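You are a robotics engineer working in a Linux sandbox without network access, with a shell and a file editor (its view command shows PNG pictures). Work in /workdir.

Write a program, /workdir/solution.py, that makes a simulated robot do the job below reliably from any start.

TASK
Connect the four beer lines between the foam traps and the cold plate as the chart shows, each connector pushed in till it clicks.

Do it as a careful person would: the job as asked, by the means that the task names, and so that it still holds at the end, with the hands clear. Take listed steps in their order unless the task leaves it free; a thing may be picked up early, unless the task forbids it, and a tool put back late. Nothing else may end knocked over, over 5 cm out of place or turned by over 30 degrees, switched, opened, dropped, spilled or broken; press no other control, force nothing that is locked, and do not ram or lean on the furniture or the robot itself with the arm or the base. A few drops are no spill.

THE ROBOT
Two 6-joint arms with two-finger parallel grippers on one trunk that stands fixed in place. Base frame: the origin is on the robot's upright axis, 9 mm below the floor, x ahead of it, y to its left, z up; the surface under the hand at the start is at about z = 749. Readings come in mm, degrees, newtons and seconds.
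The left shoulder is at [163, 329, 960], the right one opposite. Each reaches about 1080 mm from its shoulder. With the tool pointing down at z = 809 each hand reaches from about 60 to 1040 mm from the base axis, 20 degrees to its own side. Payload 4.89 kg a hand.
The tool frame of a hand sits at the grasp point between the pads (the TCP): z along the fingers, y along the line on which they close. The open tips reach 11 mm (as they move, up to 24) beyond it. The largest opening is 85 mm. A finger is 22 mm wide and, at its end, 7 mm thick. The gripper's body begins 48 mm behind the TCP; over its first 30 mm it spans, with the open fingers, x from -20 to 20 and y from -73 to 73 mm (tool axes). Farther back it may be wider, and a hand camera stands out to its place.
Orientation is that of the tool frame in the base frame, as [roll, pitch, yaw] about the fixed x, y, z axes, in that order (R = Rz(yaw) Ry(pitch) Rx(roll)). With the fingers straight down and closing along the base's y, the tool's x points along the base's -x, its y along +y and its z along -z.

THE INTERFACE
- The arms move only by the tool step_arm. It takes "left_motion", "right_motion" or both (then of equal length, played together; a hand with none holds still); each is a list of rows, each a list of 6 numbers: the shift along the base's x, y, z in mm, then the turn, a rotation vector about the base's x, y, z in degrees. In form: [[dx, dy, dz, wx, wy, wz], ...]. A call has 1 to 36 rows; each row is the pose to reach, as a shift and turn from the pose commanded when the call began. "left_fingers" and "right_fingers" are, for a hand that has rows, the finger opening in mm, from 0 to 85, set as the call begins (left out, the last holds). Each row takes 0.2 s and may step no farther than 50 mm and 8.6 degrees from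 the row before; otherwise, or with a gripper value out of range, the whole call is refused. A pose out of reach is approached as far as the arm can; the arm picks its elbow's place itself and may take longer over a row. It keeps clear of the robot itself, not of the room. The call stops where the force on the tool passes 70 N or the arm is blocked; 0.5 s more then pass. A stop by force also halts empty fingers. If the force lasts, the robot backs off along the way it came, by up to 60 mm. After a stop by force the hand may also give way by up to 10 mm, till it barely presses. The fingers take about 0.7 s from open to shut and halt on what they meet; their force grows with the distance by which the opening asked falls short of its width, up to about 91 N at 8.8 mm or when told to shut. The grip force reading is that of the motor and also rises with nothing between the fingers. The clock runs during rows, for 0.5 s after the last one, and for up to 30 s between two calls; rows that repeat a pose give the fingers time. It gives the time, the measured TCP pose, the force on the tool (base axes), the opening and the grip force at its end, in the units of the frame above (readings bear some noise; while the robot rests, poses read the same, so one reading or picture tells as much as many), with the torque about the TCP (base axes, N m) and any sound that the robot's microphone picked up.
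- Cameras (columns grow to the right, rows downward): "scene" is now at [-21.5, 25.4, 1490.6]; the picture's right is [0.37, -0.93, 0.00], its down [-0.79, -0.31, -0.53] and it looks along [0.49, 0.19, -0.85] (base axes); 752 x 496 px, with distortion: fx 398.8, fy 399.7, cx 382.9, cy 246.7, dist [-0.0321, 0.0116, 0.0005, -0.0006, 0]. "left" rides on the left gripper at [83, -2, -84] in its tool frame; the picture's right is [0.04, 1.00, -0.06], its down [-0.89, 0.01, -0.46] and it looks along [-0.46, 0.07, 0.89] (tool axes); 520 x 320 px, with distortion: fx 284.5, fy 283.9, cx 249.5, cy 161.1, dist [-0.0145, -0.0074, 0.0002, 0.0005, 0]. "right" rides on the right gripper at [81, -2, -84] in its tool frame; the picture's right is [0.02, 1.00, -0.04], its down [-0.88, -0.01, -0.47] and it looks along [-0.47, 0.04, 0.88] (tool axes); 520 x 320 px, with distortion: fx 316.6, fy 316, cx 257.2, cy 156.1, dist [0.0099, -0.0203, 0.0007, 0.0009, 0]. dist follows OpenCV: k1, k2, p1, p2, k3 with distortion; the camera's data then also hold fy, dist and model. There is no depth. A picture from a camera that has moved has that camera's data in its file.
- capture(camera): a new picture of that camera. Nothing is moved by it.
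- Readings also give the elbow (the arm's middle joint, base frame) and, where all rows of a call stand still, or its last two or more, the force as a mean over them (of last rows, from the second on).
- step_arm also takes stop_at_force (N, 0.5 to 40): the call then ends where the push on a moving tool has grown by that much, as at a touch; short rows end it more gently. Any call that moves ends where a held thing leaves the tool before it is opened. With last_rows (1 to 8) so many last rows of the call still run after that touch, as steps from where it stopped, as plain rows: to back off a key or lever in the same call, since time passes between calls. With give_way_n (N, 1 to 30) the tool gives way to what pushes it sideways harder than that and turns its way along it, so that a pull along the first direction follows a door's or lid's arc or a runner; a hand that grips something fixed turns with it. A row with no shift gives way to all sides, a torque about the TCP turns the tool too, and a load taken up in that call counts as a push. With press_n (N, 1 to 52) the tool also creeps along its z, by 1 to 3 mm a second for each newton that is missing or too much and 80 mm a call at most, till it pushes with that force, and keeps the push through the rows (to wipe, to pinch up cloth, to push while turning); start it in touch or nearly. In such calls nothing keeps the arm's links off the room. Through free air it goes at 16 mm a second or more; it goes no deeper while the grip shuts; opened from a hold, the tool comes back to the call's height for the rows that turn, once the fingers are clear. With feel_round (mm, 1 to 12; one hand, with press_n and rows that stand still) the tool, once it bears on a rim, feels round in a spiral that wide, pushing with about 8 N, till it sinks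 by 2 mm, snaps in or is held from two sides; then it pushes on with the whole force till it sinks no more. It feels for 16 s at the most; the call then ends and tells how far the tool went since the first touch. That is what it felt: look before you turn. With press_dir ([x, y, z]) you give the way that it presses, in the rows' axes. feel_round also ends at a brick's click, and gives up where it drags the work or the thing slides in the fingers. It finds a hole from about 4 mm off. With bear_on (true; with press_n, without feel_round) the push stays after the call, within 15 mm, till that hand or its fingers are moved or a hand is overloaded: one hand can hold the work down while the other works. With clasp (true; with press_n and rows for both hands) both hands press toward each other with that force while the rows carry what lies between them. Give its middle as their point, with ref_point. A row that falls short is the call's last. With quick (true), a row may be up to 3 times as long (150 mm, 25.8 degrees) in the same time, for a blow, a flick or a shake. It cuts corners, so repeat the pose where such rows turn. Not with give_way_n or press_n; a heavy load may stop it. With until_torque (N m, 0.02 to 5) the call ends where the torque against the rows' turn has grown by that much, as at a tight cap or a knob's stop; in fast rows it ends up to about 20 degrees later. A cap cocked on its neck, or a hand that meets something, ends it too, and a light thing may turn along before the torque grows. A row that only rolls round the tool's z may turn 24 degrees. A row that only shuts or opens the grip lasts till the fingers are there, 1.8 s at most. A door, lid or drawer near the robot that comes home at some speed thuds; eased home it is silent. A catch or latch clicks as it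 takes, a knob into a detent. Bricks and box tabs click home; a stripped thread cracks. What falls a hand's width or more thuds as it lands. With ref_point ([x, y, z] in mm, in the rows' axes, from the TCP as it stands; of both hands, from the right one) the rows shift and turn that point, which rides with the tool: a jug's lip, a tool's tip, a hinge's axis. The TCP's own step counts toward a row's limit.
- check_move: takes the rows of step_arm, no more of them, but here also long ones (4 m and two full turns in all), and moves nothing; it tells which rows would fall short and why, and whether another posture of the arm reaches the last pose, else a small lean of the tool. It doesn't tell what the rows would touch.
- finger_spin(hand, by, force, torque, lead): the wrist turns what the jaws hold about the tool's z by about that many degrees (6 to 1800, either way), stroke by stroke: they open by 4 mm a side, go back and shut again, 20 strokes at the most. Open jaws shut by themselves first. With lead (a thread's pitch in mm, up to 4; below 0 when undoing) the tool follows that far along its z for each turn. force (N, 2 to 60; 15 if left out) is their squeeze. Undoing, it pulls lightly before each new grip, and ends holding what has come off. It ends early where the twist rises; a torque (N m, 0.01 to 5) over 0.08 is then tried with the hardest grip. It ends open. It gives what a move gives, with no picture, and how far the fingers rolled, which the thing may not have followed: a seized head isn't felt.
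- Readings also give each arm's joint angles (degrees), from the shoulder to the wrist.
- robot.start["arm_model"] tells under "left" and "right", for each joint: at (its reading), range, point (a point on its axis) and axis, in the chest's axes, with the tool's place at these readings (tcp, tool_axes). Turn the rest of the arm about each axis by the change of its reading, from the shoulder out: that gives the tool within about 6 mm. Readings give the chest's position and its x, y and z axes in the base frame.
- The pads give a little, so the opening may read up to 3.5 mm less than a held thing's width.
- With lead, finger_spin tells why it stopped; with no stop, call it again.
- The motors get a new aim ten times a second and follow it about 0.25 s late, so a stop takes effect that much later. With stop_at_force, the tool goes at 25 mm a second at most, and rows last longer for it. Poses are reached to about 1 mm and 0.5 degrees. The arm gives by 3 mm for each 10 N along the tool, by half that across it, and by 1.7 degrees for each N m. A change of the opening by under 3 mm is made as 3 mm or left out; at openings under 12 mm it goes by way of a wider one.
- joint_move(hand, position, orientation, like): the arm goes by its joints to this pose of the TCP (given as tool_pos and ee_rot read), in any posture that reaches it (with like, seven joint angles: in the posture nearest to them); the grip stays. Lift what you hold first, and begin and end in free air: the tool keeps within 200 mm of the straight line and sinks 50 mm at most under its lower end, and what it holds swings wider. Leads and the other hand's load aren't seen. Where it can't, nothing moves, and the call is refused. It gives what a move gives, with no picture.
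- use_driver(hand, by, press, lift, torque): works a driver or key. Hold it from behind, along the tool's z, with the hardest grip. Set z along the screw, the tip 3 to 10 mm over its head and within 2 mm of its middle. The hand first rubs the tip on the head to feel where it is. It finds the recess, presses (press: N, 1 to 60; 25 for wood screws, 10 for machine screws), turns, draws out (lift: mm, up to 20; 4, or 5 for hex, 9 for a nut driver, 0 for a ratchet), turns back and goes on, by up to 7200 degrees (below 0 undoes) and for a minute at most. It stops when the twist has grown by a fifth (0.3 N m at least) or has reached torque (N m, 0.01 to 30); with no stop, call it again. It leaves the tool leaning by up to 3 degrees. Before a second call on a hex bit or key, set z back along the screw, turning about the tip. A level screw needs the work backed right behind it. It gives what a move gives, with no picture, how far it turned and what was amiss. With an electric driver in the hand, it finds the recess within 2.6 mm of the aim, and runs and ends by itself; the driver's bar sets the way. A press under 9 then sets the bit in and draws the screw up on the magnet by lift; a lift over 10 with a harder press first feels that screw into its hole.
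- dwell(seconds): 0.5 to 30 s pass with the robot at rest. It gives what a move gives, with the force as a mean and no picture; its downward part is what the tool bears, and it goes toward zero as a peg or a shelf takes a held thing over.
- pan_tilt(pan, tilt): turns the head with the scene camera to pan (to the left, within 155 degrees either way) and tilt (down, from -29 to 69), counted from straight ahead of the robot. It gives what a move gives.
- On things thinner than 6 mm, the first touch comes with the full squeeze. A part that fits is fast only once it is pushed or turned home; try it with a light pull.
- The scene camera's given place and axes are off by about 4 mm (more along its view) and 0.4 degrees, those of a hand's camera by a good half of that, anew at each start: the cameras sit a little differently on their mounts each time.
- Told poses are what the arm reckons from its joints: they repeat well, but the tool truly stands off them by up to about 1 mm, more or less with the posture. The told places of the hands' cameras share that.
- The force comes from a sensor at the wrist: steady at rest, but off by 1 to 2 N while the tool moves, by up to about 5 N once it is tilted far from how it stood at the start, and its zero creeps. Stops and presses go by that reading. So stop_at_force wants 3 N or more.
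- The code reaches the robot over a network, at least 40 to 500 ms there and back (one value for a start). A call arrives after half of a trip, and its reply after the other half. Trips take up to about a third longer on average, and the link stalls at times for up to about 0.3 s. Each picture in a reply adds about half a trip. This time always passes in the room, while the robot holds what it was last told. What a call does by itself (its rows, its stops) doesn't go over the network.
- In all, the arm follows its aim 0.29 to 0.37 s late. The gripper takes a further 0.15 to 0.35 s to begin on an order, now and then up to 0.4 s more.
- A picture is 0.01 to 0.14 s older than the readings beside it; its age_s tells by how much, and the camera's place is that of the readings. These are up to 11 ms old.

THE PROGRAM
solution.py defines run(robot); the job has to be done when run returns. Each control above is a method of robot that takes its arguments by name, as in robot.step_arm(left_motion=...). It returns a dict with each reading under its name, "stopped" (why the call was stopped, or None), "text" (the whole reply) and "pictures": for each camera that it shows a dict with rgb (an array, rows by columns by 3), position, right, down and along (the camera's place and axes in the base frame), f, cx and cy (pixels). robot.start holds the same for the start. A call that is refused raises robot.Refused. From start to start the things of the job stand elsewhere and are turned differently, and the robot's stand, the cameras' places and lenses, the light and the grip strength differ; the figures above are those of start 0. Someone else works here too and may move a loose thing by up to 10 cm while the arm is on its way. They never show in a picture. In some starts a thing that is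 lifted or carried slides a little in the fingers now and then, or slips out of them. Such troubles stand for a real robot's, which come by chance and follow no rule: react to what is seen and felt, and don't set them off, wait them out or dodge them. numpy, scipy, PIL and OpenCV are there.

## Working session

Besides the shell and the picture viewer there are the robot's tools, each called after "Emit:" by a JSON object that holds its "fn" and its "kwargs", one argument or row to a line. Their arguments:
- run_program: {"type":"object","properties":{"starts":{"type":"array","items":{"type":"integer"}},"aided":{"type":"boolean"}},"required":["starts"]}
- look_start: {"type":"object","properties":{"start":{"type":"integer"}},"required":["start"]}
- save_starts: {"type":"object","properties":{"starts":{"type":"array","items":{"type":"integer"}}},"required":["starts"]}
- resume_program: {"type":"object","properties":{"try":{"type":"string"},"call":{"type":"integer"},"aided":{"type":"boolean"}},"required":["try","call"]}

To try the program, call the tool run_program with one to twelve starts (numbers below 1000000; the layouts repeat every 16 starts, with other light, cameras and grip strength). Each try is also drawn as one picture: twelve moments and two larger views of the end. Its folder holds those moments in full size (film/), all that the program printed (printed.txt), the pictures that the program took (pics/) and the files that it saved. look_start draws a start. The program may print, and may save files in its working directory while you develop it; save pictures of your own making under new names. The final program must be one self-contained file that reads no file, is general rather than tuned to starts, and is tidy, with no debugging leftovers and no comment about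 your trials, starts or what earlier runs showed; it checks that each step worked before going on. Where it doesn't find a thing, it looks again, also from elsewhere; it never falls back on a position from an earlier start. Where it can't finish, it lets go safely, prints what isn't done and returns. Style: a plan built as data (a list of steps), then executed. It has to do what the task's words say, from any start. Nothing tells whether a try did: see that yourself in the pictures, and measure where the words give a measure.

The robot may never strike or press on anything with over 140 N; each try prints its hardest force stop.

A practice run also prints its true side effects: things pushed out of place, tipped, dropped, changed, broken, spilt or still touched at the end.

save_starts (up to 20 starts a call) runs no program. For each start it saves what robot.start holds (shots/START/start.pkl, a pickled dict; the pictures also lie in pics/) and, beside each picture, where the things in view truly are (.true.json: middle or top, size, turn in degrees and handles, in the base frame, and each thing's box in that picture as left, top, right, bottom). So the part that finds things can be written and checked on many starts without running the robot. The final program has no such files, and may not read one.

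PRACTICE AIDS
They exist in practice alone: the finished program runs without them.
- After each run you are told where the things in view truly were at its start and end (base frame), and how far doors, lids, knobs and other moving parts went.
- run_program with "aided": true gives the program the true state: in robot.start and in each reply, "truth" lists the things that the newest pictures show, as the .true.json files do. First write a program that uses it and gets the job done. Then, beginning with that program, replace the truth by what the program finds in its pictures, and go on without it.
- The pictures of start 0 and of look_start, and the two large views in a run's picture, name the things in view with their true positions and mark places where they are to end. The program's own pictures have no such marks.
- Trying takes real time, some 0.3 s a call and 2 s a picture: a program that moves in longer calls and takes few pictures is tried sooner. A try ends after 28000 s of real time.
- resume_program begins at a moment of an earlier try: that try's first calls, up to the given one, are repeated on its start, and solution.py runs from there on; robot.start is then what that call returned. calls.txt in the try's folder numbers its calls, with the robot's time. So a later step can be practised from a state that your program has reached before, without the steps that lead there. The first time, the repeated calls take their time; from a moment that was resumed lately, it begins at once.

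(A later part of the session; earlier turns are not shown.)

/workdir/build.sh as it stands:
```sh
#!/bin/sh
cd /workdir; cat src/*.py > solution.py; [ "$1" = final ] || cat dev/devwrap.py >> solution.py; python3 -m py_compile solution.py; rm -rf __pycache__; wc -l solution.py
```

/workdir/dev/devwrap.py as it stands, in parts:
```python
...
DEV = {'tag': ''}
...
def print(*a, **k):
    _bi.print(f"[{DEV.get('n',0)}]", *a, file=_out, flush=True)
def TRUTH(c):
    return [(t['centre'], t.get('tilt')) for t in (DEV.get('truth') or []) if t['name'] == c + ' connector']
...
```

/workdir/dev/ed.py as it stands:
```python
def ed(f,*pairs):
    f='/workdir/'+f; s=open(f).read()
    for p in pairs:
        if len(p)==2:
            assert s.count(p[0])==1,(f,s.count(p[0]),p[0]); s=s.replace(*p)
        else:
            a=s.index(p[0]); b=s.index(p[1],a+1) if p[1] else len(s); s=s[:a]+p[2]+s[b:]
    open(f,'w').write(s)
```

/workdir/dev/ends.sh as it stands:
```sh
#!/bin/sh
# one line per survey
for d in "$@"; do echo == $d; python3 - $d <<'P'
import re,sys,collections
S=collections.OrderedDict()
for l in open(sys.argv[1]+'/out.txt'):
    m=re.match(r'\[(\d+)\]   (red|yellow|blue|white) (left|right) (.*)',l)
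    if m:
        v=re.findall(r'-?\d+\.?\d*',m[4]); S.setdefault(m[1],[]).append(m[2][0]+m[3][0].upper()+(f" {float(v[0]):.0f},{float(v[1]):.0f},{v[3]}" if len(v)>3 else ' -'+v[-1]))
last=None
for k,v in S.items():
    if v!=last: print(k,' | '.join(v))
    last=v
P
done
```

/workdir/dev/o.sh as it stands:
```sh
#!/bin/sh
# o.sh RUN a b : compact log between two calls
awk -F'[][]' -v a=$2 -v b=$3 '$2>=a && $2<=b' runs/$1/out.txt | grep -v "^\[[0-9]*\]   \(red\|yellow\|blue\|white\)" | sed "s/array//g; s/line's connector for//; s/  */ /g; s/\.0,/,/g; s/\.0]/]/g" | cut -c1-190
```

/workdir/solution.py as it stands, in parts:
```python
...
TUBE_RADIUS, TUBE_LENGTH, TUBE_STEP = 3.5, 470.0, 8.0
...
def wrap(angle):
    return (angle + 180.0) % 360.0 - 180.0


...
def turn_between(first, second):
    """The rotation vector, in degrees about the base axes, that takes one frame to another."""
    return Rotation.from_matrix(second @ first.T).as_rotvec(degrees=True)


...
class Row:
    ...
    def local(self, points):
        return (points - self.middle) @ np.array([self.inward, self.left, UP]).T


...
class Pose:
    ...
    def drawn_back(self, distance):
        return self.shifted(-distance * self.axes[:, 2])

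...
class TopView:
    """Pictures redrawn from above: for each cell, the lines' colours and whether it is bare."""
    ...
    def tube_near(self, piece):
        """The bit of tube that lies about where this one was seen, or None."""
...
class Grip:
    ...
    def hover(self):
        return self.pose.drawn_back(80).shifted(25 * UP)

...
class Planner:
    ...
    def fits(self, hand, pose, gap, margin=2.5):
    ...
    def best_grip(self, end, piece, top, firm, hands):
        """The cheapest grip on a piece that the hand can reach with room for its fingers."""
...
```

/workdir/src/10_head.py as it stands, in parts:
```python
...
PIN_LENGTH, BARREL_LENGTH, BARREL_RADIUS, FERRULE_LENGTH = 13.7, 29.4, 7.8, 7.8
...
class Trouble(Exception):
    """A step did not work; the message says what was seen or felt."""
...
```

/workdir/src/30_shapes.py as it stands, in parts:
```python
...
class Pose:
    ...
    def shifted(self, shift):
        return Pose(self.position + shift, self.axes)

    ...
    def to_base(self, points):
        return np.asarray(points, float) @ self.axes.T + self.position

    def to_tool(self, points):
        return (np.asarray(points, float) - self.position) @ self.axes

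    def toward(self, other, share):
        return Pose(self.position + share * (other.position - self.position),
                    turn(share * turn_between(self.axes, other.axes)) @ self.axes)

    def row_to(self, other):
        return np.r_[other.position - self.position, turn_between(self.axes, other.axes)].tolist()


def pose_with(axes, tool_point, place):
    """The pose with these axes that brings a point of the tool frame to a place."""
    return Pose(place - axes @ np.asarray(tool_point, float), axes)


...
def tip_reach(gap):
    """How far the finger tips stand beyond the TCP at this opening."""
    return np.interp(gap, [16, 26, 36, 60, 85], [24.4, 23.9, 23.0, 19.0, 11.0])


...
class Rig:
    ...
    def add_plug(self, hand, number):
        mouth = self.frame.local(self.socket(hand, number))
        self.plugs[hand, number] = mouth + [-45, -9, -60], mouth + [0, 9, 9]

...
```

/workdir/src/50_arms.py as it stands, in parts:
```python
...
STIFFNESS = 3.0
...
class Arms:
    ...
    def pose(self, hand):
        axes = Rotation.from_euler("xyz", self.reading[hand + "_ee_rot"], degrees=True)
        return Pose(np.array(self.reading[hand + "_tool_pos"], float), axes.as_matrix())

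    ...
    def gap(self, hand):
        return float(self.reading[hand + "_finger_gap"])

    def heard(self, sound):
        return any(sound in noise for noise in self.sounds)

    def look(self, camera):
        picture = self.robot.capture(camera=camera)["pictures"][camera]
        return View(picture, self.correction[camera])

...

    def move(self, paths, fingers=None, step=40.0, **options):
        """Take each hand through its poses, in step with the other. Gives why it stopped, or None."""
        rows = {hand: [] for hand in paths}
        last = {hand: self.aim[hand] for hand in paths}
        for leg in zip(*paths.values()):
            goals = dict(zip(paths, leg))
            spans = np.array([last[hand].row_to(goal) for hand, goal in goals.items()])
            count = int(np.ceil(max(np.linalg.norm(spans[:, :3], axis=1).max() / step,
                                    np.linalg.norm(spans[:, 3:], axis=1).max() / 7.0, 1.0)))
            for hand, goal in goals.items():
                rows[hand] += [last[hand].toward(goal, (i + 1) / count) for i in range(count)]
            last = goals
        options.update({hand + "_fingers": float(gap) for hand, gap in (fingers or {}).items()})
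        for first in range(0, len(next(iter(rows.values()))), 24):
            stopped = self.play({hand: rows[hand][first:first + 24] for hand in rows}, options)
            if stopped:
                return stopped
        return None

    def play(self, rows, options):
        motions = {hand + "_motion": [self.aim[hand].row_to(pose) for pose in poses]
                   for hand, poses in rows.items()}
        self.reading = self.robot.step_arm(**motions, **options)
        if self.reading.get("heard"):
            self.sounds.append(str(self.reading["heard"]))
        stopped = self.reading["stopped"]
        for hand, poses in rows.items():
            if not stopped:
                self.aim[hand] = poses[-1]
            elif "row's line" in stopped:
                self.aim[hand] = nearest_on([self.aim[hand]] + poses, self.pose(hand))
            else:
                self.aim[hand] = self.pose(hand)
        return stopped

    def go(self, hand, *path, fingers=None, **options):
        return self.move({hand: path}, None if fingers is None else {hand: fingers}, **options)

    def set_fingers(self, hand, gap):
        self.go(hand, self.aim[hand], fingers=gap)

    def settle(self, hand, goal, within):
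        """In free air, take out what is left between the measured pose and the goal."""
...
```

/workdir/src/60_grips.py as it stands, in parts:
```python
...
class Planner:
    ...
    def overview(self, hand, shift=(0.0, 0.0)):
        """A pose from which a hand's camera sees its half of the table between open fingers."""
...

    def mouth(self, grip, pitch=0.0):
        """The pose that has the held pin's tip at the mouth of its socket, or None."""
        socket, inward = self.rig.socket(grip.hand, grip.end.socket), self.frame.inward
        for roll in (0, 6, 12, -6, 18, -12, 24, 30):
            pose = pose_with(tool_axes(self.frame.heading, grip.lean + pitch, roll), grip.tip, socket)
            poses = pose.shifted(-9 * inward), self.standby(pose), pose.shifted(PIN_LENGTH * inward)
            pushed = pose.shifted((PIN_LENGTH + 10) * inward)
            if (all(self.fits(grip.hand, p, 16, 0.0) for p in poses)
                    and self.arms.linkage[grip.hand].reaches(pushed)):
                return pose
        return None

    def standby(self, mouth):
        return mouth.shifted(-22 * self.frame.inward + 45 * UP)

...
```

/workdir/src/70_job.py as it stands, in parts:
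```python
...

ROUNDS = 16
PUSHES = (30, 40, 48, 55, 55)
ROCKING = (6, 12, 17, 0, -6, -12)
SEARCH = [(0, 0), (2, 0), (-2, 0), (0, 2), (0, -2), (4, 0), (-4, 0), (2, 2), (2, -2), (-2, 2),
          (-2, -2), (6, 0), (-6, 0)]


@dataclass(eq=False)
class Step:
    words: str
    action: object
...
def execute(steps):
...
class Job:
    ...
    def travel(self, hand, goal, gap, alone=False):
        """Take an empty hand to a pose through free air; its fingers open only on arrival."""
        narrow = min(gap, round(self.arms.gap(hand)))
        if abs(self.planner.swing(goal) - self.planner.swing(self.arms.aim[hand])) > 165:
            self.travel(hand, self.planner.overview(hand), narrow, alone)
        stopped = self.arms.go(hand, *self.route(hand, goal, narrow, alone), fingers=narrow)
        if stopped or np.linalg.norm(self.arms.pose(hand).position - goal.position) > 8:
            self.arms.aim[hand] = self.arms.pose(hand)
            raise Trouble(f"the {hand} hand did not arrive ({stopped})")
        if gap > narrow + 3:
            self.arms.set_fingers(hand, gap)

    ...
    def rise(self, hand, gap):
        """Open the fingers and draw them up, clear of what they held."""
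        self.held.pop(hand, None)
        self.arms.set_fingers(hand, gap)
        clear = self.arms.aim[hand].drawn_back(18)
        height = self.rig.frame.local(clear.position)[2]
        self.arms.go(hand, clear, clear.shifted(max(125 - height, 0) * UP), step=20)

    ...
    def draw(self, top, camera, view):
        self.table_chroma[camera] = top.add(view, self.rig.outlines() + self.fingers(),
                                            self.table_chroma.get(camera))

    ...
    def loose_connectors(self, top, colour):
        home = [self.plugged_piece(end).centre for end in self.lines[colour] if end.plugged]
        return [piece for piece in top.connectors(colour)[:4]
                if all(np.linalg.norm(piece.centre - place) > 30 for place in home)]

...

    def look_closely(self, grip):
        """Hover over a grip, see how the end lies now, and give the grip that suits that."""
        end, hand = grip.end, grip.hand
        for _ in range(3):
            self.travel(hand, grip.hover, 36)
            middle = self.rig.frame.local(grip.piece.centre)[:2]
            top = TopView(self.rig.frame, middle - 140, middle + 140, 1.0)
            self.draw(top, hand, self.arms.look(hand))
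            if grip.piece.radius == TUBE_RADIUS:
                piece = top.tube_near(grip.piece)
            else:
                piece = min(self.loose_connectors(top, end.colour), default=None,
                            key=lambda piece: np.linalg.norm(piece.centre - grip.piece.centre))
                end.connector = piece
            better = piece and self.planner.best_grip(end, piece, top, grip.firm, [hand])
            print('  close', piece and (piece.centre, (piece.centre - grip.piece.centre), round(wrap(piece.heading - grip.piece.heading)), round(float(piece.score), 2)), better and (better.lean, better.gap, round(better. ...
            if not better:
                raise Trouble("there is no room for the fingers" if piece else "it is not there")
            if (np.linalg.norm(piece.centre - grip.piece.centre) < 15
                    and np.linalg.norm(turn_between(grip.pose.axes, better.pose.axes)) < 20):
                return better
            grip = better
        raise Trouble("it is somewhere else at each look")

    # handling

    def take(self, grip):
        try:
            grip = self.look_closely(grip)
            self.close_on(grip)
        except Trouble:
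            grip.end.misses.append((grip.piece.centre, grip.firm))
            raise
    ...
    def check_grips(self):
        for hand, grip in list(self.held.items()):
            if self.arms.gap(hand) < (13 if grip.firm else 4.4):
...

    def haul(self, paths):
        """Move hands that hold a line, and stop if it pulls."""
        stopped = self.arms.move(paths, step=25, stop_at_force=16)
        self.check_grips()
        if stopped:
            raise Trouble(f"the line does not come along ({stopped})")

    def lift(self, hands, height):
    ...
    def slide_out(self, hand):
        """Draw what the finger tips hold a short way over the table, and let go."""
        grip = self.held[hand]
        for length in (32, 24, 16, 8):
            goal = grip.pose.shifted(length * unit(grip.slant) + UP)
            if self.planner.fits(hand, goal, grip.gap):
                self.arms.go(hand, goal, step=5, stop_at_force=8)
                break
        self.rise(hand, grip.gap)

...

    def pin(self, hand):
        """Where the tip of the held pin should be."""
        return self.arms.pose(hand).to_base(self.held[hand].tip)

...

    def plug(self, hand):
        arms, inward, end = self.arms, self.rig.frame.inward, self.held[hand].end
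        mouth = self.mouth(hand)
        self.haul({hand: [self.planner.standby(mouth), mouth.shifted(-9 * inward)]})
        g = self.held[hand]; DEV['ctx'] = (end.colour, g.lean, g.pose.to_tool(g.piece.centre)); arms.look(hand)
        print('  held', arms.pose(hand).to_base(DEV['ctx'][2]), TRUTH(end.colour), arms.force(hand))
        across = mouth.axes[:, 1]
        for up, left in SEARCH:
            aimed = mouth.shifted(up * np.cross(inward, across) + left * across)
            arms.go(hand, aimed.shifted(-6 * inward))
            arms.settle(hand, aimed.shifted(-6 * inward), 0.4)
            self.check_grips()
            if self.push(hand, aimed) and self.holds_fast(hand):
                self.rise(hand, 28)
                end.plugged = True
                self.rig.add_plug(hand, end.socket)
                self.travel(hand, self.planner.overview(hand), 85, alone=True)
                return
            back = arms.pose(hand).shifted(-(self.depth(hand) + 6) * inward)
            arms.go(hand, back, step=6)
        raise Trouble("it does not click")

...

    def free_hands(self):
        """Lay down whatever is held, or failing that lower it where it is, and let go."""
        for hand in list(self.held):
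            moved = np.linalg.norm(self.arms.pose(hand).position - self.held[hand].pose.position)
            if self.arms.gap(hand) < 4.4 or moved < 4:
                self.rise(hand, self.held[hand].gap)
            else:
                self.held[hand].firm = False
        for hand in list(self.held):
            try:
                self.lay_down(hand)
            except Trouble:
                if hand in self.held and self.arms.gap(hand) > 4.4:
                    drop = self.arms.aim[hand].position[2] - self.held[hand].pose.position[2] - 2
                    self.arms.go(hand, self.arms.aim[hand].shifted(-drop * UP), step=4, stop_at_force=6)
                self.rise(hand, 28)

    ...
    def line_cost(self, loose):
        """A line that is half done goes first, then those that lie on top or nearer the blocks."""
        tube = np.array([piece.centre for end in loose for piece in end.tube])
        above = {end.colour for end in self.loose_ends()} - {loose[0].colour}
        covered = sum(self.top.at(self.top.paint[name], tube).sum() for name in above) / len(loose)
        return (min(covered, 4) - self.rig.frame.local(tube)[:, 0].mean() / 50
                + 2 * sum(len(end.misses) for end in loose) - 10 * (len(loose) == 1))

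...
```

```bash
cd /workdir && ls runs | tail -20; dev/o.sh 014_start15 0 2000 | grep -E "push|rock|pull|regrip|held|Trying|took" | cut -c1-170 | head -120
```

```text
012_start13
012_start2
012_start4
012_start8
013_start0
013_start1
013_start11
013_start2
013_start5
013_start6
013_start7
013_start8
014_start12
014_start14
014_start15
014_start16
014_start26
014_start6
014_start8
014_start9
[66] took 0.4 15.2 [0.8 0.6 0.2] [ 0.5 0.1 0.4 -0.1 0.1 0. ]
[74] took -0.2 15.2 [ 0.2 -0.1 0.4] [ 0.1 0.4 0. -0.2 0.2 -0.3]
[79] STEP push home the white CIDER
[81] held [499.2 243.4 778.6] [([497, 244, 779], 90), ([489, 31, 825], 93)] [ 1.2 0.3 -0.2]
[87] push 9.7 15.6 [ 0.7 0.6 -3.6] [] [15.9 0.1 -0.8]
[88] push+ 18.3 [-20.1 1.3 0.2] []
[89] push+ 21.6 [-30.4 2.7 2.4] ['snap']
[90] pull 0.8 [ 5.5 -0.6 -4.2] ['snap']
[96] STEP push home the white socket 3
[98] held [500.9 30.5 778.4] [([525, 244, 779], 91), ([502, 31, 779], 93)] [ 0. -0.3 0.2]
[104] push 3.6 4.7 [-2. 0.2 0.1] [] [ 4.9 -0.3 -0.5]
[105] push+ 5.5 [-24.7 -1.8 0.5] []
[106] push+ 8.8 [-26.6 -1.6 -2.5] []
[107] push+ 16.2 [-25.3 -0.9 -4.4] []
[108] push+ 20.6 [-39.7 -3.1 -3.5] []
[109] push+ 20.7 [-53.2 -1.4 0.4] []
[109] regrip
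[110] push+ 20.7 [-9.2 0.4 -5.7] []
[114] push+ 21.5 [-17.7 -0.5 4. ] []
[115] push+ 21.6 [-35.7 -1.5 5.2] []
[116] push+ 21.6 [-46.9 -4. 7.4] []
[117] push+ 21.5 [-54. -0.7 6.1] []
[118] push+ 21.6 [-54. -0.7 5.9] []
[119] push+ 21.5 [-26.9 1.1 -1.5] []
[124] Trying again: could not push home the white socket 3: the white line's connector for socket 3 has slipped; the fingers are 0 mm apart
[138] took -0.1 14.8 [-0.1 0. 0.1] [-0.5 0.4 -0.2 -0.1 -0.2 0.2]
[142] STEP push home the white socket 3
[144] held [500.1 31.4 778.6] [([525, 244, 779], 91), ([501, 31, 781], 89)] [ 0.4 -0.2 0.4]
[150] push 4.0 4.2 [-0.4 -0.3 -0.3] [] [ 4.3 -0.2 0.3]
[156] push 4.3 4.2 [-1.1 -0.3 0.3] [] [4.3 0.1 0.2]
[161] push 8.6 14.8 [ 3.6 -0.3 -0.7] [] [14.9 0.1 -0.4]
[162] push+ 17.2 [-20.7 -2.6 4.3] ['snap']
[163] pull 0.4 [10.5 2.3 -2.2] ['snap']
[178] took 0.1 15.2 [0.8 0.4 1.3] [-0.1 -0. 0.2 -0.3 -0.1 -0. ]
[187] took 0.3 15.2 [0.6 0.2 0.4] [ 0.1 -0.7 0.5 -0.1 0. 0.2]
[192] STEP push home the blue PORTER
[194] held [499. 290.3 778.8] [([501, 290, 780], 90), ([490, -17, 824], 93)] [0.4 0.1 0.6]
[197] push 6.1 13.9 [ 5.1 1.1 -3.9] [] [14.2 0.5 -1.8]
[198] push+ 16.0 [-23.4 2.5 3.5] ['snap']
[199] pull 0.7 [13.2 1.5 -7.5] ['snap']
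[205] STEP push home the blue socket 4
[207] held [501.4 -17.4 778.6] [([525, 291, 779], 91), ([503, -17, 779], 93)] [0. 0.4 0.1]
[213] push 2.9 5.2 [-1.9 0.4 -0.7] [] [ 5.4 0.7 -1. ]
[214] push+ 5.8 [-25.2 -0.8 0.5] []
[215] push+ 9.5 [-26. 0.4 -3.7] []
[216] push+ 17.8 [-24.3 -0.6 -5.9] []
[217] push+ 19.6 [-45.6 0.1 -1.4] []
[218] push+ 19.7 [-54.7 -1.4 0.8] []
[218] regrip
[219] push+ 19.6 [-6.8 0.6 -4.8] []
[223] push+ 19.9 [-15.2 1.9 3.2] []
[224] push+ 20.5 [-39.7 -3.8 7. ] []
[225] push+ 20.5 [-45.9 -0.8 6.1] []
[226] push+ 20.5 [-51.5 -0.8 7.2] []
[227] push+ 20.5 [-53.7 -2.1 5.4] []
[228] push+ 20.5 [-27.9 3.3 -1.9] []
[233] Trying again: could not push home the blue socket 4: the blue line's connector for socket 4 has slipped; the fingers are 0 mm apart
[247] took -0.0 14.8 [0.5 0. 0.2] [ 0.2 0.5 -0. 0.3 0.1 -0. ]
[251] STEP push home the blue socket 4
[253] held [501.3 -16.8 778.6] [([525, 291, 779], 91), ([503, -17, 779], 90)] [ 0.4 -0.2 0.3]
[257] push 6.4 14.3 [ 4.9 2.4 -1.1] [] [14.4 0.6 -0.5]
[258] push+ 16.0 [-23.5 1.2 4.4] ['snap']
[259] pull 0.4 [13.2 3.9 -5.3] ['snap']
[275] took -0.3 14.8 [0.8 0.9 0.6] [-0.1 0.1 -0.2 -0. 0.4 -0.4]
[285] took 0.4 15.2 [ 0.4 -0.2 -0.3] [-0.2 -0.2 0.3 -0.3 -0.1 -0.3]
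[290] STEP push home the red ALE
[292] held [497.9 384.9 778.5] [([499, 385, 779], 90), ([490, 79, 824], 90)] [1. 0.3 0.7]
[298] push 5.0 13.2 [ 3.1 1.8 -0.6] [] [13.3 0.8 -0.8]
[299] push+ 17.1 [-17.8 5.3 3.2] ['snap']
[300] pull -0.0 [12.7 2.3 -5.4] ['snap']
[306] STEP push home the red socket 2
[308] held [501.4 78.8 778.6] [([525, 386, 779], 91), ([502, 79, 779], 90)] [ 0. -0.2 0.3]
[314] push 6.6 13.9 [ 2.7 0.2 -1.3] [] [14.1 0.1 -0.3]
[315] push+ 16.5 [-20. -2.8 5.7] ['snap']
[316] pull 0.5 [ 9.4 1.4 -1.8] ['snap']
[332] took 0.3 14.8 [ 0.8 -0.1 1.5] [-0.1 -0.4 0.5 0.1 -0.1 0.1]
[341] took 0.8 15.2 [ 0.6 0. -0.2] [-0.3 0.4 0.8 0. -0.3 0.4]
[346] STEP push home the yellow PALE
[348] held [498.5 337.9 779.5] [([499, 338, 780], 93), ([487, 127, 825], 90)] [0.9 0.6 1.5]
[352] push 3.1 3.8 [0.4 1.1 0.9] [] [ 3.9 -0.5 -0.5]
[359] push 3.7 3.8 [-0.3 0.5 0.1] [] [ 4.1 0.4 -0.3]
[366] push 6.7 11.0 [ 0.6 1.1 -1.8] [] [11.5 0.4 -0.9]
[367] push+ 11.8 [-27. 3.1 4.7] []
[368] push+ 17.2 [-27.1 2.8 2.7] []
[369] push+ 20.3 [-35.9 3.2 3.6] []
[370] push+ 20.5 [-51.9 3.9 7.2] []
[371] push+ 20.4 [-54.4 2.7 7.3] []
[371] regrip
[372] push+ 20.4 [-2.9 -1.3 -9.1] []
[376] push+ 17.5 [-25. -1.5 5.9] []
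[377] push+ 20.5 [-29.8 -0.4 4.9] []
[378] push+ 20.6 [-47.8 0.1 6.3] []
[379] push+ 20.6 [-54.4 1. 7. ] []
[380] push+ 20.6 [-52.7 -1.8 4.4] []
[381] push+ 20.6 [-24.4 -1.2 -3.9] []
[382] rock 20.4 [-22.8 1. 12.4] []
[383] push+ 20.4 [-22.2 1.1 9.9] []
[384] rock 19.9 [-22.7 1.2 12.1] []
[385] push+ 19.8 [-21.4 1.4 10.3] []
[386] rock 19.5 [-22.7 2.1 10.8] []
[387] push+ 19.5 [-24.4 1. 9.2] []
[388] rock 20.5 [-19.4 1.4 -10.2] []
[389] push+ 20.5 [-20.5 1.5 -7.9] []
[390] rock 20.1 [-20.3 1.7 -2.3] []
[391] push+ 20.0 [-23.1 0.9 -1.5] []
[392] rock 20.1 [-1.5 1. 0.4] []
[399] push 13.5 19.5 [-1. -3.2 0.5] [] [19.9 -1.4 -0.5]
[400] push+ 20.4 [-25.9 -0.4 3.9] []
[401] push+ 20.4 [-39.5 -1.7 6.5] []
[402] push+ 20.4 [-46.5 2.3 6. ] []
[403] push+ 20.4 [-53.9 -1. 7.3] []
[404] push+ 20.4 [-54.4 2.2 4.9] []
[404] regrip
[405] push+ 20.4 [-2.2 -2.3 -8.6] []
[409] push+ 20.6 [-14.1 1.4 13.9] []
[410] push+ 20.7 [-39.5 1.8 16.4] []
[411] push+ 20.6 [-46.8 1.5 14.3] []
[412] push+ 20.7 [-50.5 -0.2 9.9] []
[413] push+ 20.7 [-53.5 1.5 8.7] []
[414] push+ 20.4 [-26. -1. -0.5] []
```

```bash
cd /workdir && cp -r src src_014 && PYTHONPATH=dev:$PYTHONPATH python3 - <<'EOF'
from ed import ed
ed('src/70_job.py',
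('ROUNDS = 16', '\n\n@dataclass', '''ROUNDS = 16
# Where the hand tries the socket (up, left); a connector may sit tilted between the pads.
SEARCH = ([(up, 0) for up in (0, -2, 2, -4, -6, 4, -8)]
          + list(itertools.product((-1, 1, -3, -5, 3, -7, -9), (1.5, -1.5))))
# How deep the pin has to be for the socket to guide it, and to hold it up by itself.
ENTERED, GUIDED = 1.8, 7.5
'''),
('    def pin(self, hand):', '    def free_hands(self):', '''    def plug(self, hand):
        grip, mouth = self.held[hand], self.mouth(hand)
        self.haul({hand: [self.planner.standby(mouth), mouth.shifted(-9 * self.rig.frame.inward)]})
        g = self.held[hand]; DEV['ctx'] = (g.end.colour, g.lean, g.pose.to_tool(g.piece.centre)); self.arms.look(hand)
        print('  held', self.arms.pose(hand).to_base(DEV['ctx'][2]), TRUTH(g.end.colour), self.arms.force(hand))
        insertion = Insertion(self.arms, self.rig.frame.inward, grip, mouth)
        try:
            execute([Step("feel for the socket", insertion.find_socket),
                     Step("ease the pin in", insertion.ease_in),
                     Step("make it click", insertion.click),
                     Step("try it with a light pull", insertion.pull)])
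        except Trouble:
            insertion.withdraw()
            raise
        self.rise(hand, 28)
        grip.end.plugged = True
        self.rig.add_plug(hand, grip.end.socket)
        self.travel(hand, self.planner.overview(hand), 85, alone=True)

'''),
('''        stopped = self.arms.move(paths, step=25, stop_at_force=16)
        self.check_grips()
        if stopped:
            raise Trouble(f"the line does not come along ({stopped})")
''', '''        rows, last_stop = self.arms.rows(paths, 25), None
        while True:
            stopped = self.arms.move(rows, stop_at_force=16)
            self.check_grips()
            if not stopped:
                return
            rows = self.arms.still_ahead(rows)
            count = len(next(iter(rows.values())))
            print('  jolt', count, [self.arms.force(hand) for hand in paths])
            if count == last_stop or any(np.linalg.norm(self.arms.force(hand)) > 9 for hand in paths):
                raise Trouble("the line does not come along")
            last_stop = count
'''),
('"""Move hands that hold a line, and stop if it pulls."""','"""Move hands that hold a line. Go on after a jolt, but stop if the line keeps pulling."""'),
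('''        if stopped or np.linalg.norm(self.arms.pose(hand).position - goal.position) > 8:
''','''        if not stopped and self.arms.lag(hand) > 8:
            stopped = self.arms.go(hand, *[goal] * 5)
        if stopped or self.arms.lag(hand) > 8:
'''),
)
ed('src/50_arms.py',
('    def move(self, paths', '    def play(', '''    def rows(self, paths, step):
        """The hands' paths, cut into equally many short steps."""
        rows = {hand: [] for hand in paths}
        last = {hand: self.aim[hand] for hand in paths}
        for leg in zip(*paths.values()):
            goals = dict(zip(paths, leg))
            spans = np.array([last[hand].row_to(goal) for hand, goal in goals.items()])
            count = int(max(np.linalg.norm(spans[:, :3], axis=1).max() / step,
                            np.linalg.norm(spans[:, 3:], axis=1).max() / 7.0, 1.0) + 0.99)
            for hand, goal in goals.items():
                rows[hand] += [last[hand].toward(goal, (i + 1) / count) for i in range(count)]
            last = goals
        return rows

    def still_ahead(self, rows):
        """What is left of the rows of a move that was stopped."""
        away = sum(np.linalg.norm([self.aim[hand].row_to(pose) for pose in poses], axis=1)
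                   for hand, poses in rows.items())
        first = min(away.argmin() + 1, len(away) - 1)
        return {hand: poses[first:] for hand, poses in rows.items()}

    def move(self, paths, fingers=None, step=40.0, **options):
        """Take each hand through its poses, in step with the other. Gives why it stopped, or None."""
        rows = self.rows(paths, step)
        options.update({hand + "_fingers": float(gap) for hand, gap in (fingers or {}).items()})
        for first in range(0, len(next(iter(rows.values()))), 24):
            stopped = self.play({hand: rows[hand][first:first + 24] for hand in rows}, options)
            if stopped:
                return stopped
        return None

'''),
('''    def heard(self, sound):''','''    def lag(self, hand):
        return np.linalg.norm(self.pose(hand).position - self.aim[hand].position)

    def heard(self, sound):'''))
ed('src/60_grips.py', ('def mouth(self, grip, pitch=0.0):','def mouth(self, grip):'), ('grip.lean + pitch, roll)','grip.lean, roll)'))
open('src/65_insertion.py','w').write('''# ----------------------------------------------------------------------------------- insertion

class Insertion:
    """Puts a held connector into its socket by feel. The mouth is the pose with the pin just there."""

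    def __init__(self, arms, inward, grip, mouth):
        self.arms, self.inward, self.grip, self.hand, self.mouth = arms, inward, grip, grip.hand, mouth
        self.found = (0.0, 0.0)
        arms.sounds.clear()

    def place(self, depth, up=0.0, left=0.0):
        across = self.mouth.axes[:, 1]
        return self.mouth.shifted(depth * self.inward + up * np.cross(self.inward, across)
                                  + left * across)

    def depth(self):
        return (self.arms.pose(self.hand).position - self.mouth.position) @ self.inward

    def shift(self, shift, **options):
        return self.arms.go(self.hand, self.arms.aim[self.hand].shifted(shift), **options)

    def press(self, force):
        """Push with about this force, and give way to what pushes sideways."""
        missing = force * self.inward + self.arms.force(self.hand)
        self.shift((missing + 2 * (missing @ self.inward) * self.inward) / (3 * STIFFNESS), step=2.5)
        print('  push+', force, round(self.depth(), 1), self.arms.force(self.hand), self.arms.sounds)

    def withdraw(self, clear=8.0):
        back = max(self.depth() + clear, 0.0) * self.inward
        self.arms.go(self.hand, self.arms.pose(self.hand).shifted(-back), step=5)

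    def touch(self, up, left):
        """Set the pin gently against whatever lies ahead of this place, and give its depth."""
        if self.arms.gap(self.hand) < 13:
            raise Trouble("the barrel has slipped out of the fingers")
        start = self.place(min(self.depth(), -3.0), up, left)
        self.arms.go(self.hand, start)
        self.arms.settle(self.hand, start, 0.4)
        self.shift((10 - self.depth()) * self.inward, step=1.2, stop_at_force=4)
        self.press(12)
        print('  push', up, left, round(self.depth(), 1))
        return self.depth()

    def find_socket(self):
        """Touch the socket's rim for its true depth, then try places till the pin sinks past it."""
        self.mouth = self.place(self.touch(0, -8))
        for self.found in SEARCH:
            self.withdraw(3.0)
            if self.touch(*self.found) > ENTERED:
                return
        raise Trouble("the pin sinks in nowhere")

    def ease_in(self):
        """With the pin's tip caught, swivel the barrel between the pads till it slides on."""
        up, left = self.found
        for wiggle in (0, 2, -2, 4, -4):
            for _ in range(3):
                goal = self.place(self.depth(), up / 5 + wiggle, left)
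                error = goal.position - self.arms.pose(self.hand).position
                if np.linalg.norm(error) < 0.8 or np.linalg.norm(self.arms.force(self.hand)) > 30:
                    break
                self.shift(error, step=1.0)
                print('  steer', error, round(self.depth(), 1), self.arms.force(self.hand))
            for _ in range(3):
                before = self.depth()
                self.press(16)
                if self.depth() > GUIDED:
                    return
                if self.depth() < before + 0.5:
                    break
        raise Trouble(f"the pin sticks {self.depth():.0f} mm deep")

    def click(self):
        """Push harder and harder, unless the pads slide along the barrel."""
        for force in (26, 36, 45, 52) * (not DEV.get('behind')):
            if not self.arms.heard("snap") and self.depth() < PIN_LENGTH:
                self.press(force)
        if not self.arms.heard("snap"):
            self.push_from_behind()
        if not self.arms.heard("snap"):
            raise Trouble("no click is heard")

    def push_from_behind(self):
        """Set the finger tips round the ferrule and push on the barrel's rear face."""
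        print('  behind')
        arms, hand = self.arms, self.hand
        self.press(0)
        arms.set_fingers(hand, 21)
        rear = self.mouth.to_base(self.grip.tip) - (PIN_LENGTH + BARREL_LENGTH) * self.inward
        behind = pose_with(self.mouth.axes, [-11, 0, tip_reach(0) - 2], rear)
        arms.go(hand, behind, step=5)
        arms.settle(hand, behind, 0.6)
        arms.set_fingers(hand, 9.5)
        print('  gap', arms.gap(hand), arms.force(hand), round(self.depth(), 1)); DEV['ctx'] = None; arms.look(hand)
        self.shift(16 * self.inward, step=1.7, stop_at_force=10)
        limit = self.depth() + 8
        for force in (20, 32, 42, 50, 56, 60):
            if not arms.heard("snap") and self.depth() < limit:
                self.press(force)
        self.press(0)
        arms.set_fingers(hand, 4)

    def pull(self):
        self.press(0)
        resists = self.shift(-7 * self.inward, step=0.6, stop_at_force=5)
        print('  pull', round(self.depth(), 1), self.arms.force(self.hand), self.arms.sounds, bool(resists))
        if not resists or self.arms.heard("pop"):
            raise Trouble("it comes out again")


''')
EOF
dev/o.sh 014_start8 0 2000 | grep -E "plan|STEP (take|lay)|Trying" | cut -c1-170 | head -60
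```

```text
[59] plan red 1.4 [None, None] [('red', 'left', 7.8, 33, 6.2), ('red', 'right', 7.8, 0, 1.8)]
[59] plan yellow 9.1 [None, (11, 0.8)] [('yellow', 'left', 7.8, 22, 3.2)]
[59] plan blue 2.4 [(11, 0.2), (11, 0.2)] []
[59] plan white 16.6 [None, (11, 0.2)] [('white', 'left', 7.8, 11, 3.1)]
[59] STEP take the red socket 2
[71] STEP lay the red socket 2 in the clear
[82] plan red -3.4 [None, (11, 1.0)] [('red', 'left', 7.8, 33, 5.5)]
[82] plan yellow 11.5 [None, (11, 1.2)] [('yellow', 'left', 7.8, 22, 3.2)]
[82] plan blue 2.6 [(11, 0.2), (11, 0.2)] []
[82] plan white 16.6 [None, (11, 0.2)] [('white', 'left', 7.8, 11, 3.1)]
[82] STEP take the red ALE
[89] STEP lay the red ALE in the clear
[100] plan red 2.8 [(11, 1.1), (11, 1.0)] []
[100] plan yellow 5.4 [None, None] [('yellow', 'left', 7.8, 22, 3.2), ('yellow', 'right', 7.8, 0, 5.2)]
[100] plan blue 2.7 [(11, 0.4), (11, 0.2)] []
[100] plan white 16.6 [None, (11, 0.2)] [('white', 'left', 7.8, 11, 3.1)]
[100] STEP take the blue PORTER
[108] STEP take the blue socket 4
[155] plan red 3.3 [(11, 1.0), (11, 1.0)] []
[155] plan yellow 3.9 [None, None] [('yellow', 'left', 7.8, 22, 3.2), ('yellow', 'right', 3.5, 11, 4.4)]
[155] plan white 16.6 [None, (11, 0.2)] [('white', 'left', 7.8, 11, 3.1)]
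[155] STEP take the red ALE
[165] STEP take the red socket 2
[175] Trying again: could not carry the red line to its sockets: the line does not come along (stopped in row 3 (right hand): the force on the tool changed by as much as 
[193] plan red 6.6 [(11, 1.0), None] [('red', 'right', 7.8, 11, 1.4)]
[193] plan yellow 3.5 [None, None] [('yellow', 'left', 7.8, 22, 3.2), ('yellow', 'right', 3.5, 11, 4.8)]
[193] plan white 16.6 [None, (11, 0.2)] [('white', 'left', 7.8, 11, 3.1)]
[193] STEP take the yellow PALE
[200] STEP lay the yellow PALE in the clear
[211] plan red 6.3 [(11, 1.0), None] [('red', 'right', 7.8, 0, 1.2)]
[211] plan yellow 3.9 [None, None] [('yellow', 'left', 7.8, 11, 2.2), ('yellow', 'right', 3.5, 11, 4.8)]
[211] plan white 9.6 [None, (11, 0.2)] [('white', 'left', 7.8, 11, 3.1)]
[211] STEP take the yellow PALE
[219] STEP lay the yellow PALE in the clear
[230] plan red 6.4 [(11, 1.0), None] [('red', 'right', 7.8, 0, 1.2)]
[230] plan yellow -0.4 [(11, 1.6), None] [('yellow', 'right', 3.5, 11, 4.8)]
[230] plan white 9.6 [None, (11, 0.2)] [('white', 'left', 7.8, 11, 3.1)]
[230] STEP take the yellow socket 1
[239] STEP lay the yellow socket 1 in the clear
[251] plan red -2.3 [(11, 1.6), None] [('red', 'right', 7.8, 0, 3.1)]
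[251] plan yellow 11.2 [(11, 1.6), None] [('yellow', 'right', 3.5, 11, 5.9)]
[251] plan white 9.6 [None, (11, 0.2)] [('white', 'left', 7.8, 11, 3.1)]
[251] STEP take the red socket 2
[261] STEP lay the red socket 2 in the clear
[272] plan red 5.4 [(16, 2.0), (11, 1.8)] []
[272] plan yellow 10.2 [(11, 1.6), None] [('yellow', 'right', 3.5, 11, 3.8)]
[272] plan white 9.6 [None, (11, 0.2)] [('white', 'left', 7.8, 11, 3.1)]
[272] STEP take the red ALE
[283] STEP take the red socket 2
[449] Trying again: could not push home the red socket 2: it does not click
[460] plan red -6.8 [(11, 0.2)] []
[460] plan yellow 7.8 [(11, 1.6), (11, 0.3)] []
[460] plan white 16.7 [None, (11, 0.2)] [('white', 'left', 7.8, 11, 3.1)]
[460] STEP take the red socket 2
[489] plan yellow 4.1 [(11, 1.6), (11, 0.3)] []
[489] plan white 9.6 [None, (11, 0.2)] [('white', 'left', 7.8, 11, 3.1)]
[489] STEP take the yellow PALE
[498] STEP take the yellow socket 1
[547] plan white 9.6 [None, (11, 0.2)] [('white', 'left', 7.8, 11, 3.1)]
[547] STEP take the white CIDER
```

```bash
cd /workdir && dev/ends.sh runs/014_start8 | cut -c1-220 | head -8; dev/ends.sh runs/014_start9 | cut -c1-220 | head -8; dev/o.sh 014_start9 0 170 | grep -E "close|took|STEP (take|lay)|Trying" | cut -c1-190 | head -40
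```

```text
== runs/014_start8
59 rL -28,231,90 | rR -22,-236,-117 | yL -130,318,80 | yR -54,-153,-74 | bL -96,229,107 | bR -144,-236,-120 | wL -186,235,90 | wR -216,-251,-94
82 rL -25,205,84 | rR -71,-258,-116 | yL -130,318,80 | yR -54,-153,-74 | bL -96,229,107 | bR -144,-236,-120 | wL -186,234,90 | wR -216,-251,-95
100 rL -67,227,102 | rR -74,-234,-125 | yL -130,318,80 | yR -54,-153,-74 | bL -100,230,105 | bR -144,-236,-119 | wL -186,235,90 | wR -216,-251,-94
155 rL -61,226,103 | rR -74,-232,-127 | yL -130,318,80 | yR -53,-152,-66 | wL -186,235,89 | wR -216,-251,-94
193 rL -65,239,103 | rR -66,-221,-126 | yL -131,318,81 | yR -48,-150,-65 | wL -186,235,90 | wR -216,-251,-94
211 rL -64,239,103 | rR -65,-223,-128 | yL -145,254,77 | yR -21,-179,-44 | wL -186,234,90 | wR -216,-251,-94
230 rL -64,238,103 | rR -65,-223,-130 | yL -110,245,67 | yR -21,-180,-44 | wL -186,234,90 | wR -216,-251,-94
== runs/014_start9
59 rL -122,214,91 | rR -110,-268,-81 | yL -196,238,103 | yR -207,-238,-107 | bL -14,202,86 | bR -55,-273,-84 | wL -57,247,84 | wR -168,-223,-108
74 rL -122,214,91 | rR -111,-268,-81 | yL -196,238,102 | yR -207,-238,-107 | bL -14,203,86 | bR -55,-273,-84 | wL -78,249,90 | wR -168,-223,-108
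89 rL -123,214,91 | rR -111,-268,-82 | yL -197,238,102 | yR -207,-238,-107 | bL -14,203,85 | bR -55,-273,-84 | wL -78,249,90 | wR -168,-223,-108
104 rL -122,214,91 | rR -111,-268,-82 | yL -196,238,103 | yR -207,-238,-107 | bL -15,206,84 | bR -56,-273,-85 | wL -78,249,90 | wR -168,-223,-108
119 rL -123,214,91 | rR -111,-268,-81 | yL -196,238,102 | yR -207,-238,-107 | bL -17,206,77 | bR -61,-274,-88 | wL -78,249,90 | wR -168,-223,-108
137 rL -123,214,91 | rR -111,-268,-81 | yL -196,238,102 | yR -207,-238,-107 | bL -155,240,96 | bR -59,-236,-76 | wL -78,249,90 | wR -168,-223,-108
190 rL -122,214,90 | rR -111,-268,-82 | yL -196,238,102 | yR -207,-238,-107 | wL -78,249,90 | wR -168,-223,-108
[59] STEP take the blue PORTER
[62] close (([904.8, 254.1, 755.3]), ([-0.3, -1.5, 0. ]), -5, 1.17) (11, 22.6, 6.0) [([910, 261, 755], 90), ([793, -210, 755], 90)]
[66] took 0.3 10.8 [1.6 1.7 2.5] [ 0.1 0.2 0.6 -0.1 0. 0.2]
[66] STEP lay the blue PORTER in the clear
[74] STEP take the blue PORTER
[77] close (([905. , 255.6, 755.3]), ([-0.1, -0.3, 0. ]), -7, 1.25) (11, 21.6, 6.1) [([909, 261, 755], 90), ([793, -210, 755], 90)]
[81] took 0.2 10.0 [1.1 1.1 1.6] [ 0.1 0.6 0.2 -0. -0.1 -0.1]
[81] STEP lay the blue PORTER in the clear
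[89] STEP take the blue PORTER
[92] close (([904.2, 254.4, 755.3]), ([-0.9, -1.7, 0. ]), -5, 1.18) (11, 21.6, 5.2) [([909, 261, 755], 90), ([793, -210, 755], 90)]
[96] took 0.1 10.4 [1. 1.7 3.1] [-0.2 -0.6 0.3 0. 0. -0. ]
[96] STEP lay the blue PORTER in the clear
[104] STEP take the blue PORTER
[107] close (([904.8, 258.9, 755.3]), ([ 0.7, -0.3, 0. ]), -2, 1.41) (11, 22.6, 5.2) [([906, 262, 755], 90), ([791, -210, 755], 90)]
[111] took 0.4 11.2 [1.8 1.3 2.5] [-0.1 0.2 2.3 -0.3 -0.4 -0.2]
[111] STEP lay the blue PORTER in the clear
[119] STEP take the blue PORTER
[122] close (([903.9, 260.8, 755.3]), ([1.2, 0.9, 0. ]), -2, 1.4) (11, 22.6, 5.2) [([904, 263, 755], 90), ([786, -210, 755], 90)]
[126] took -0.1 13.3 [0.8 0.3 3.6] [ 0.3 -0.4 0.9 -0. -0. -0.1]
[126] STEP lay the blue PORTER in the clear
[137] STEP take the blue PORTER
[140] close (([771.4, 315.3, 755.3]), ([0.2, 0.9, 0. ]), 0, 1.36) (16, 29.6, 0.7) [([771, 317, 755], 90), ([794, -172, 755], 90)]
[145] took -0.6 15.2 [-0.5 0.3 0.2] [-1. -0.4 -0.3 0. 0.4 0. ]
[146] STEP take the blue socket 4
[149] close (([ 795.2, -170.9, 755.3]), ([ 0.4, -0.4, 0. ]), -1, 1.48) (11, 29.6, 0.3) [([770, 317, 755], 90), ([794, -172, 755], 90)]
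[153] took -0.1 15.2 [ 0.3 -0.1 -0.9] [ 0.4 0.1 0.2 -0. 0. -0.2]
```

```bash
cd /workdir && PYTHONPATH=dev:$PYTHONPATH python3 - <<'EOF'
from ed import ed
ed('src/70_job.py',
('[:, 0].mean() / 50','[:, 0].mean() / 25'),
('''        """Draw what the finger tips hold a short way over the table, and let go."""
        grip = self.held[hand]
''','''        """Draw a barrel a short way with the finger tips. It counts as a miss if it stays put."""
        grip = self.held[hand]
        grip.end.misses.append((grip.piece.centre, False))
'''),
('    def look_closely(self, grip):','    # handling','''    def see_piece(self, grip):
        """The piece as the hand sees it from above its grip, and the map round it.

        The fingers may hide or shade it, so they are moved away if it does not show.
        """
        hand, middle = grip.hand, self.rig.frame.local(grip.piece.centre)[:2]
        for back, gap in ((0, 36), (25, 85), (90, 85)):
            pose = grip.hover.drawn_back(back)
            if self.planner.fits(hand, pose, gap):
                self.travel(hand, pose, gap)
                top = TopView(self.rig.frame, middle - 140, middle + 140, 1.0)
                self.draw(top, hand, self.arms.look(hand))
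                if grip.piece.radius == TUBE_RADIUS:
                    piece = top.tube_near(grip.piece)
                else:
                    piece = min(self.loose_connectors(top, grip.end.colour), default=None,
                                key=lambda piece: np.linalg.norm(piece.centre - grip.piece.centre))
                    grip.end.connector = piece
                if piece:
                    return piece, top
                print('  not seen', back)
        raise Trouble("it is not there")

    def look_closely(self, grip):
        """Hover over a grip, see how the end lies now, and give the grip that suits that."""
        for _ in range(3):
            piece, top = self.see_piece(grip)
            better = self.planner.best_grip(grip.end, piece, top, grip.firm, [grip.hand])
            print('  close', piece and (piece.centre, (piece.centre - grip.piece.centre), round(wrap(piece.heading - grip.piece.heading)), round(float(piece.score), 2)), better and (better.lean, better.gap, round(better.cost, 1)), TRUTH(grip.end.colour))
            if not better:
                raise Trouble("there is no room for the fingers")
            if (np.linalg.norm(piece.centre - grip.piece.centre) < 15
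                    and np.linalg.norm(turn_between(grip.pose.axes, better.pose.axes)) < 20):
                if self.arms.gap(grip.hand) > 40:
                    self.arms.set_fingers(grip.hand, 36)
                return better
            grip = better
        raise Trouble("it is somewhere else at each look")

'''))
EOF
./build.sh; echo "DEV['behind']=True" >> solution.py
```

```text
1769 solution.py
```

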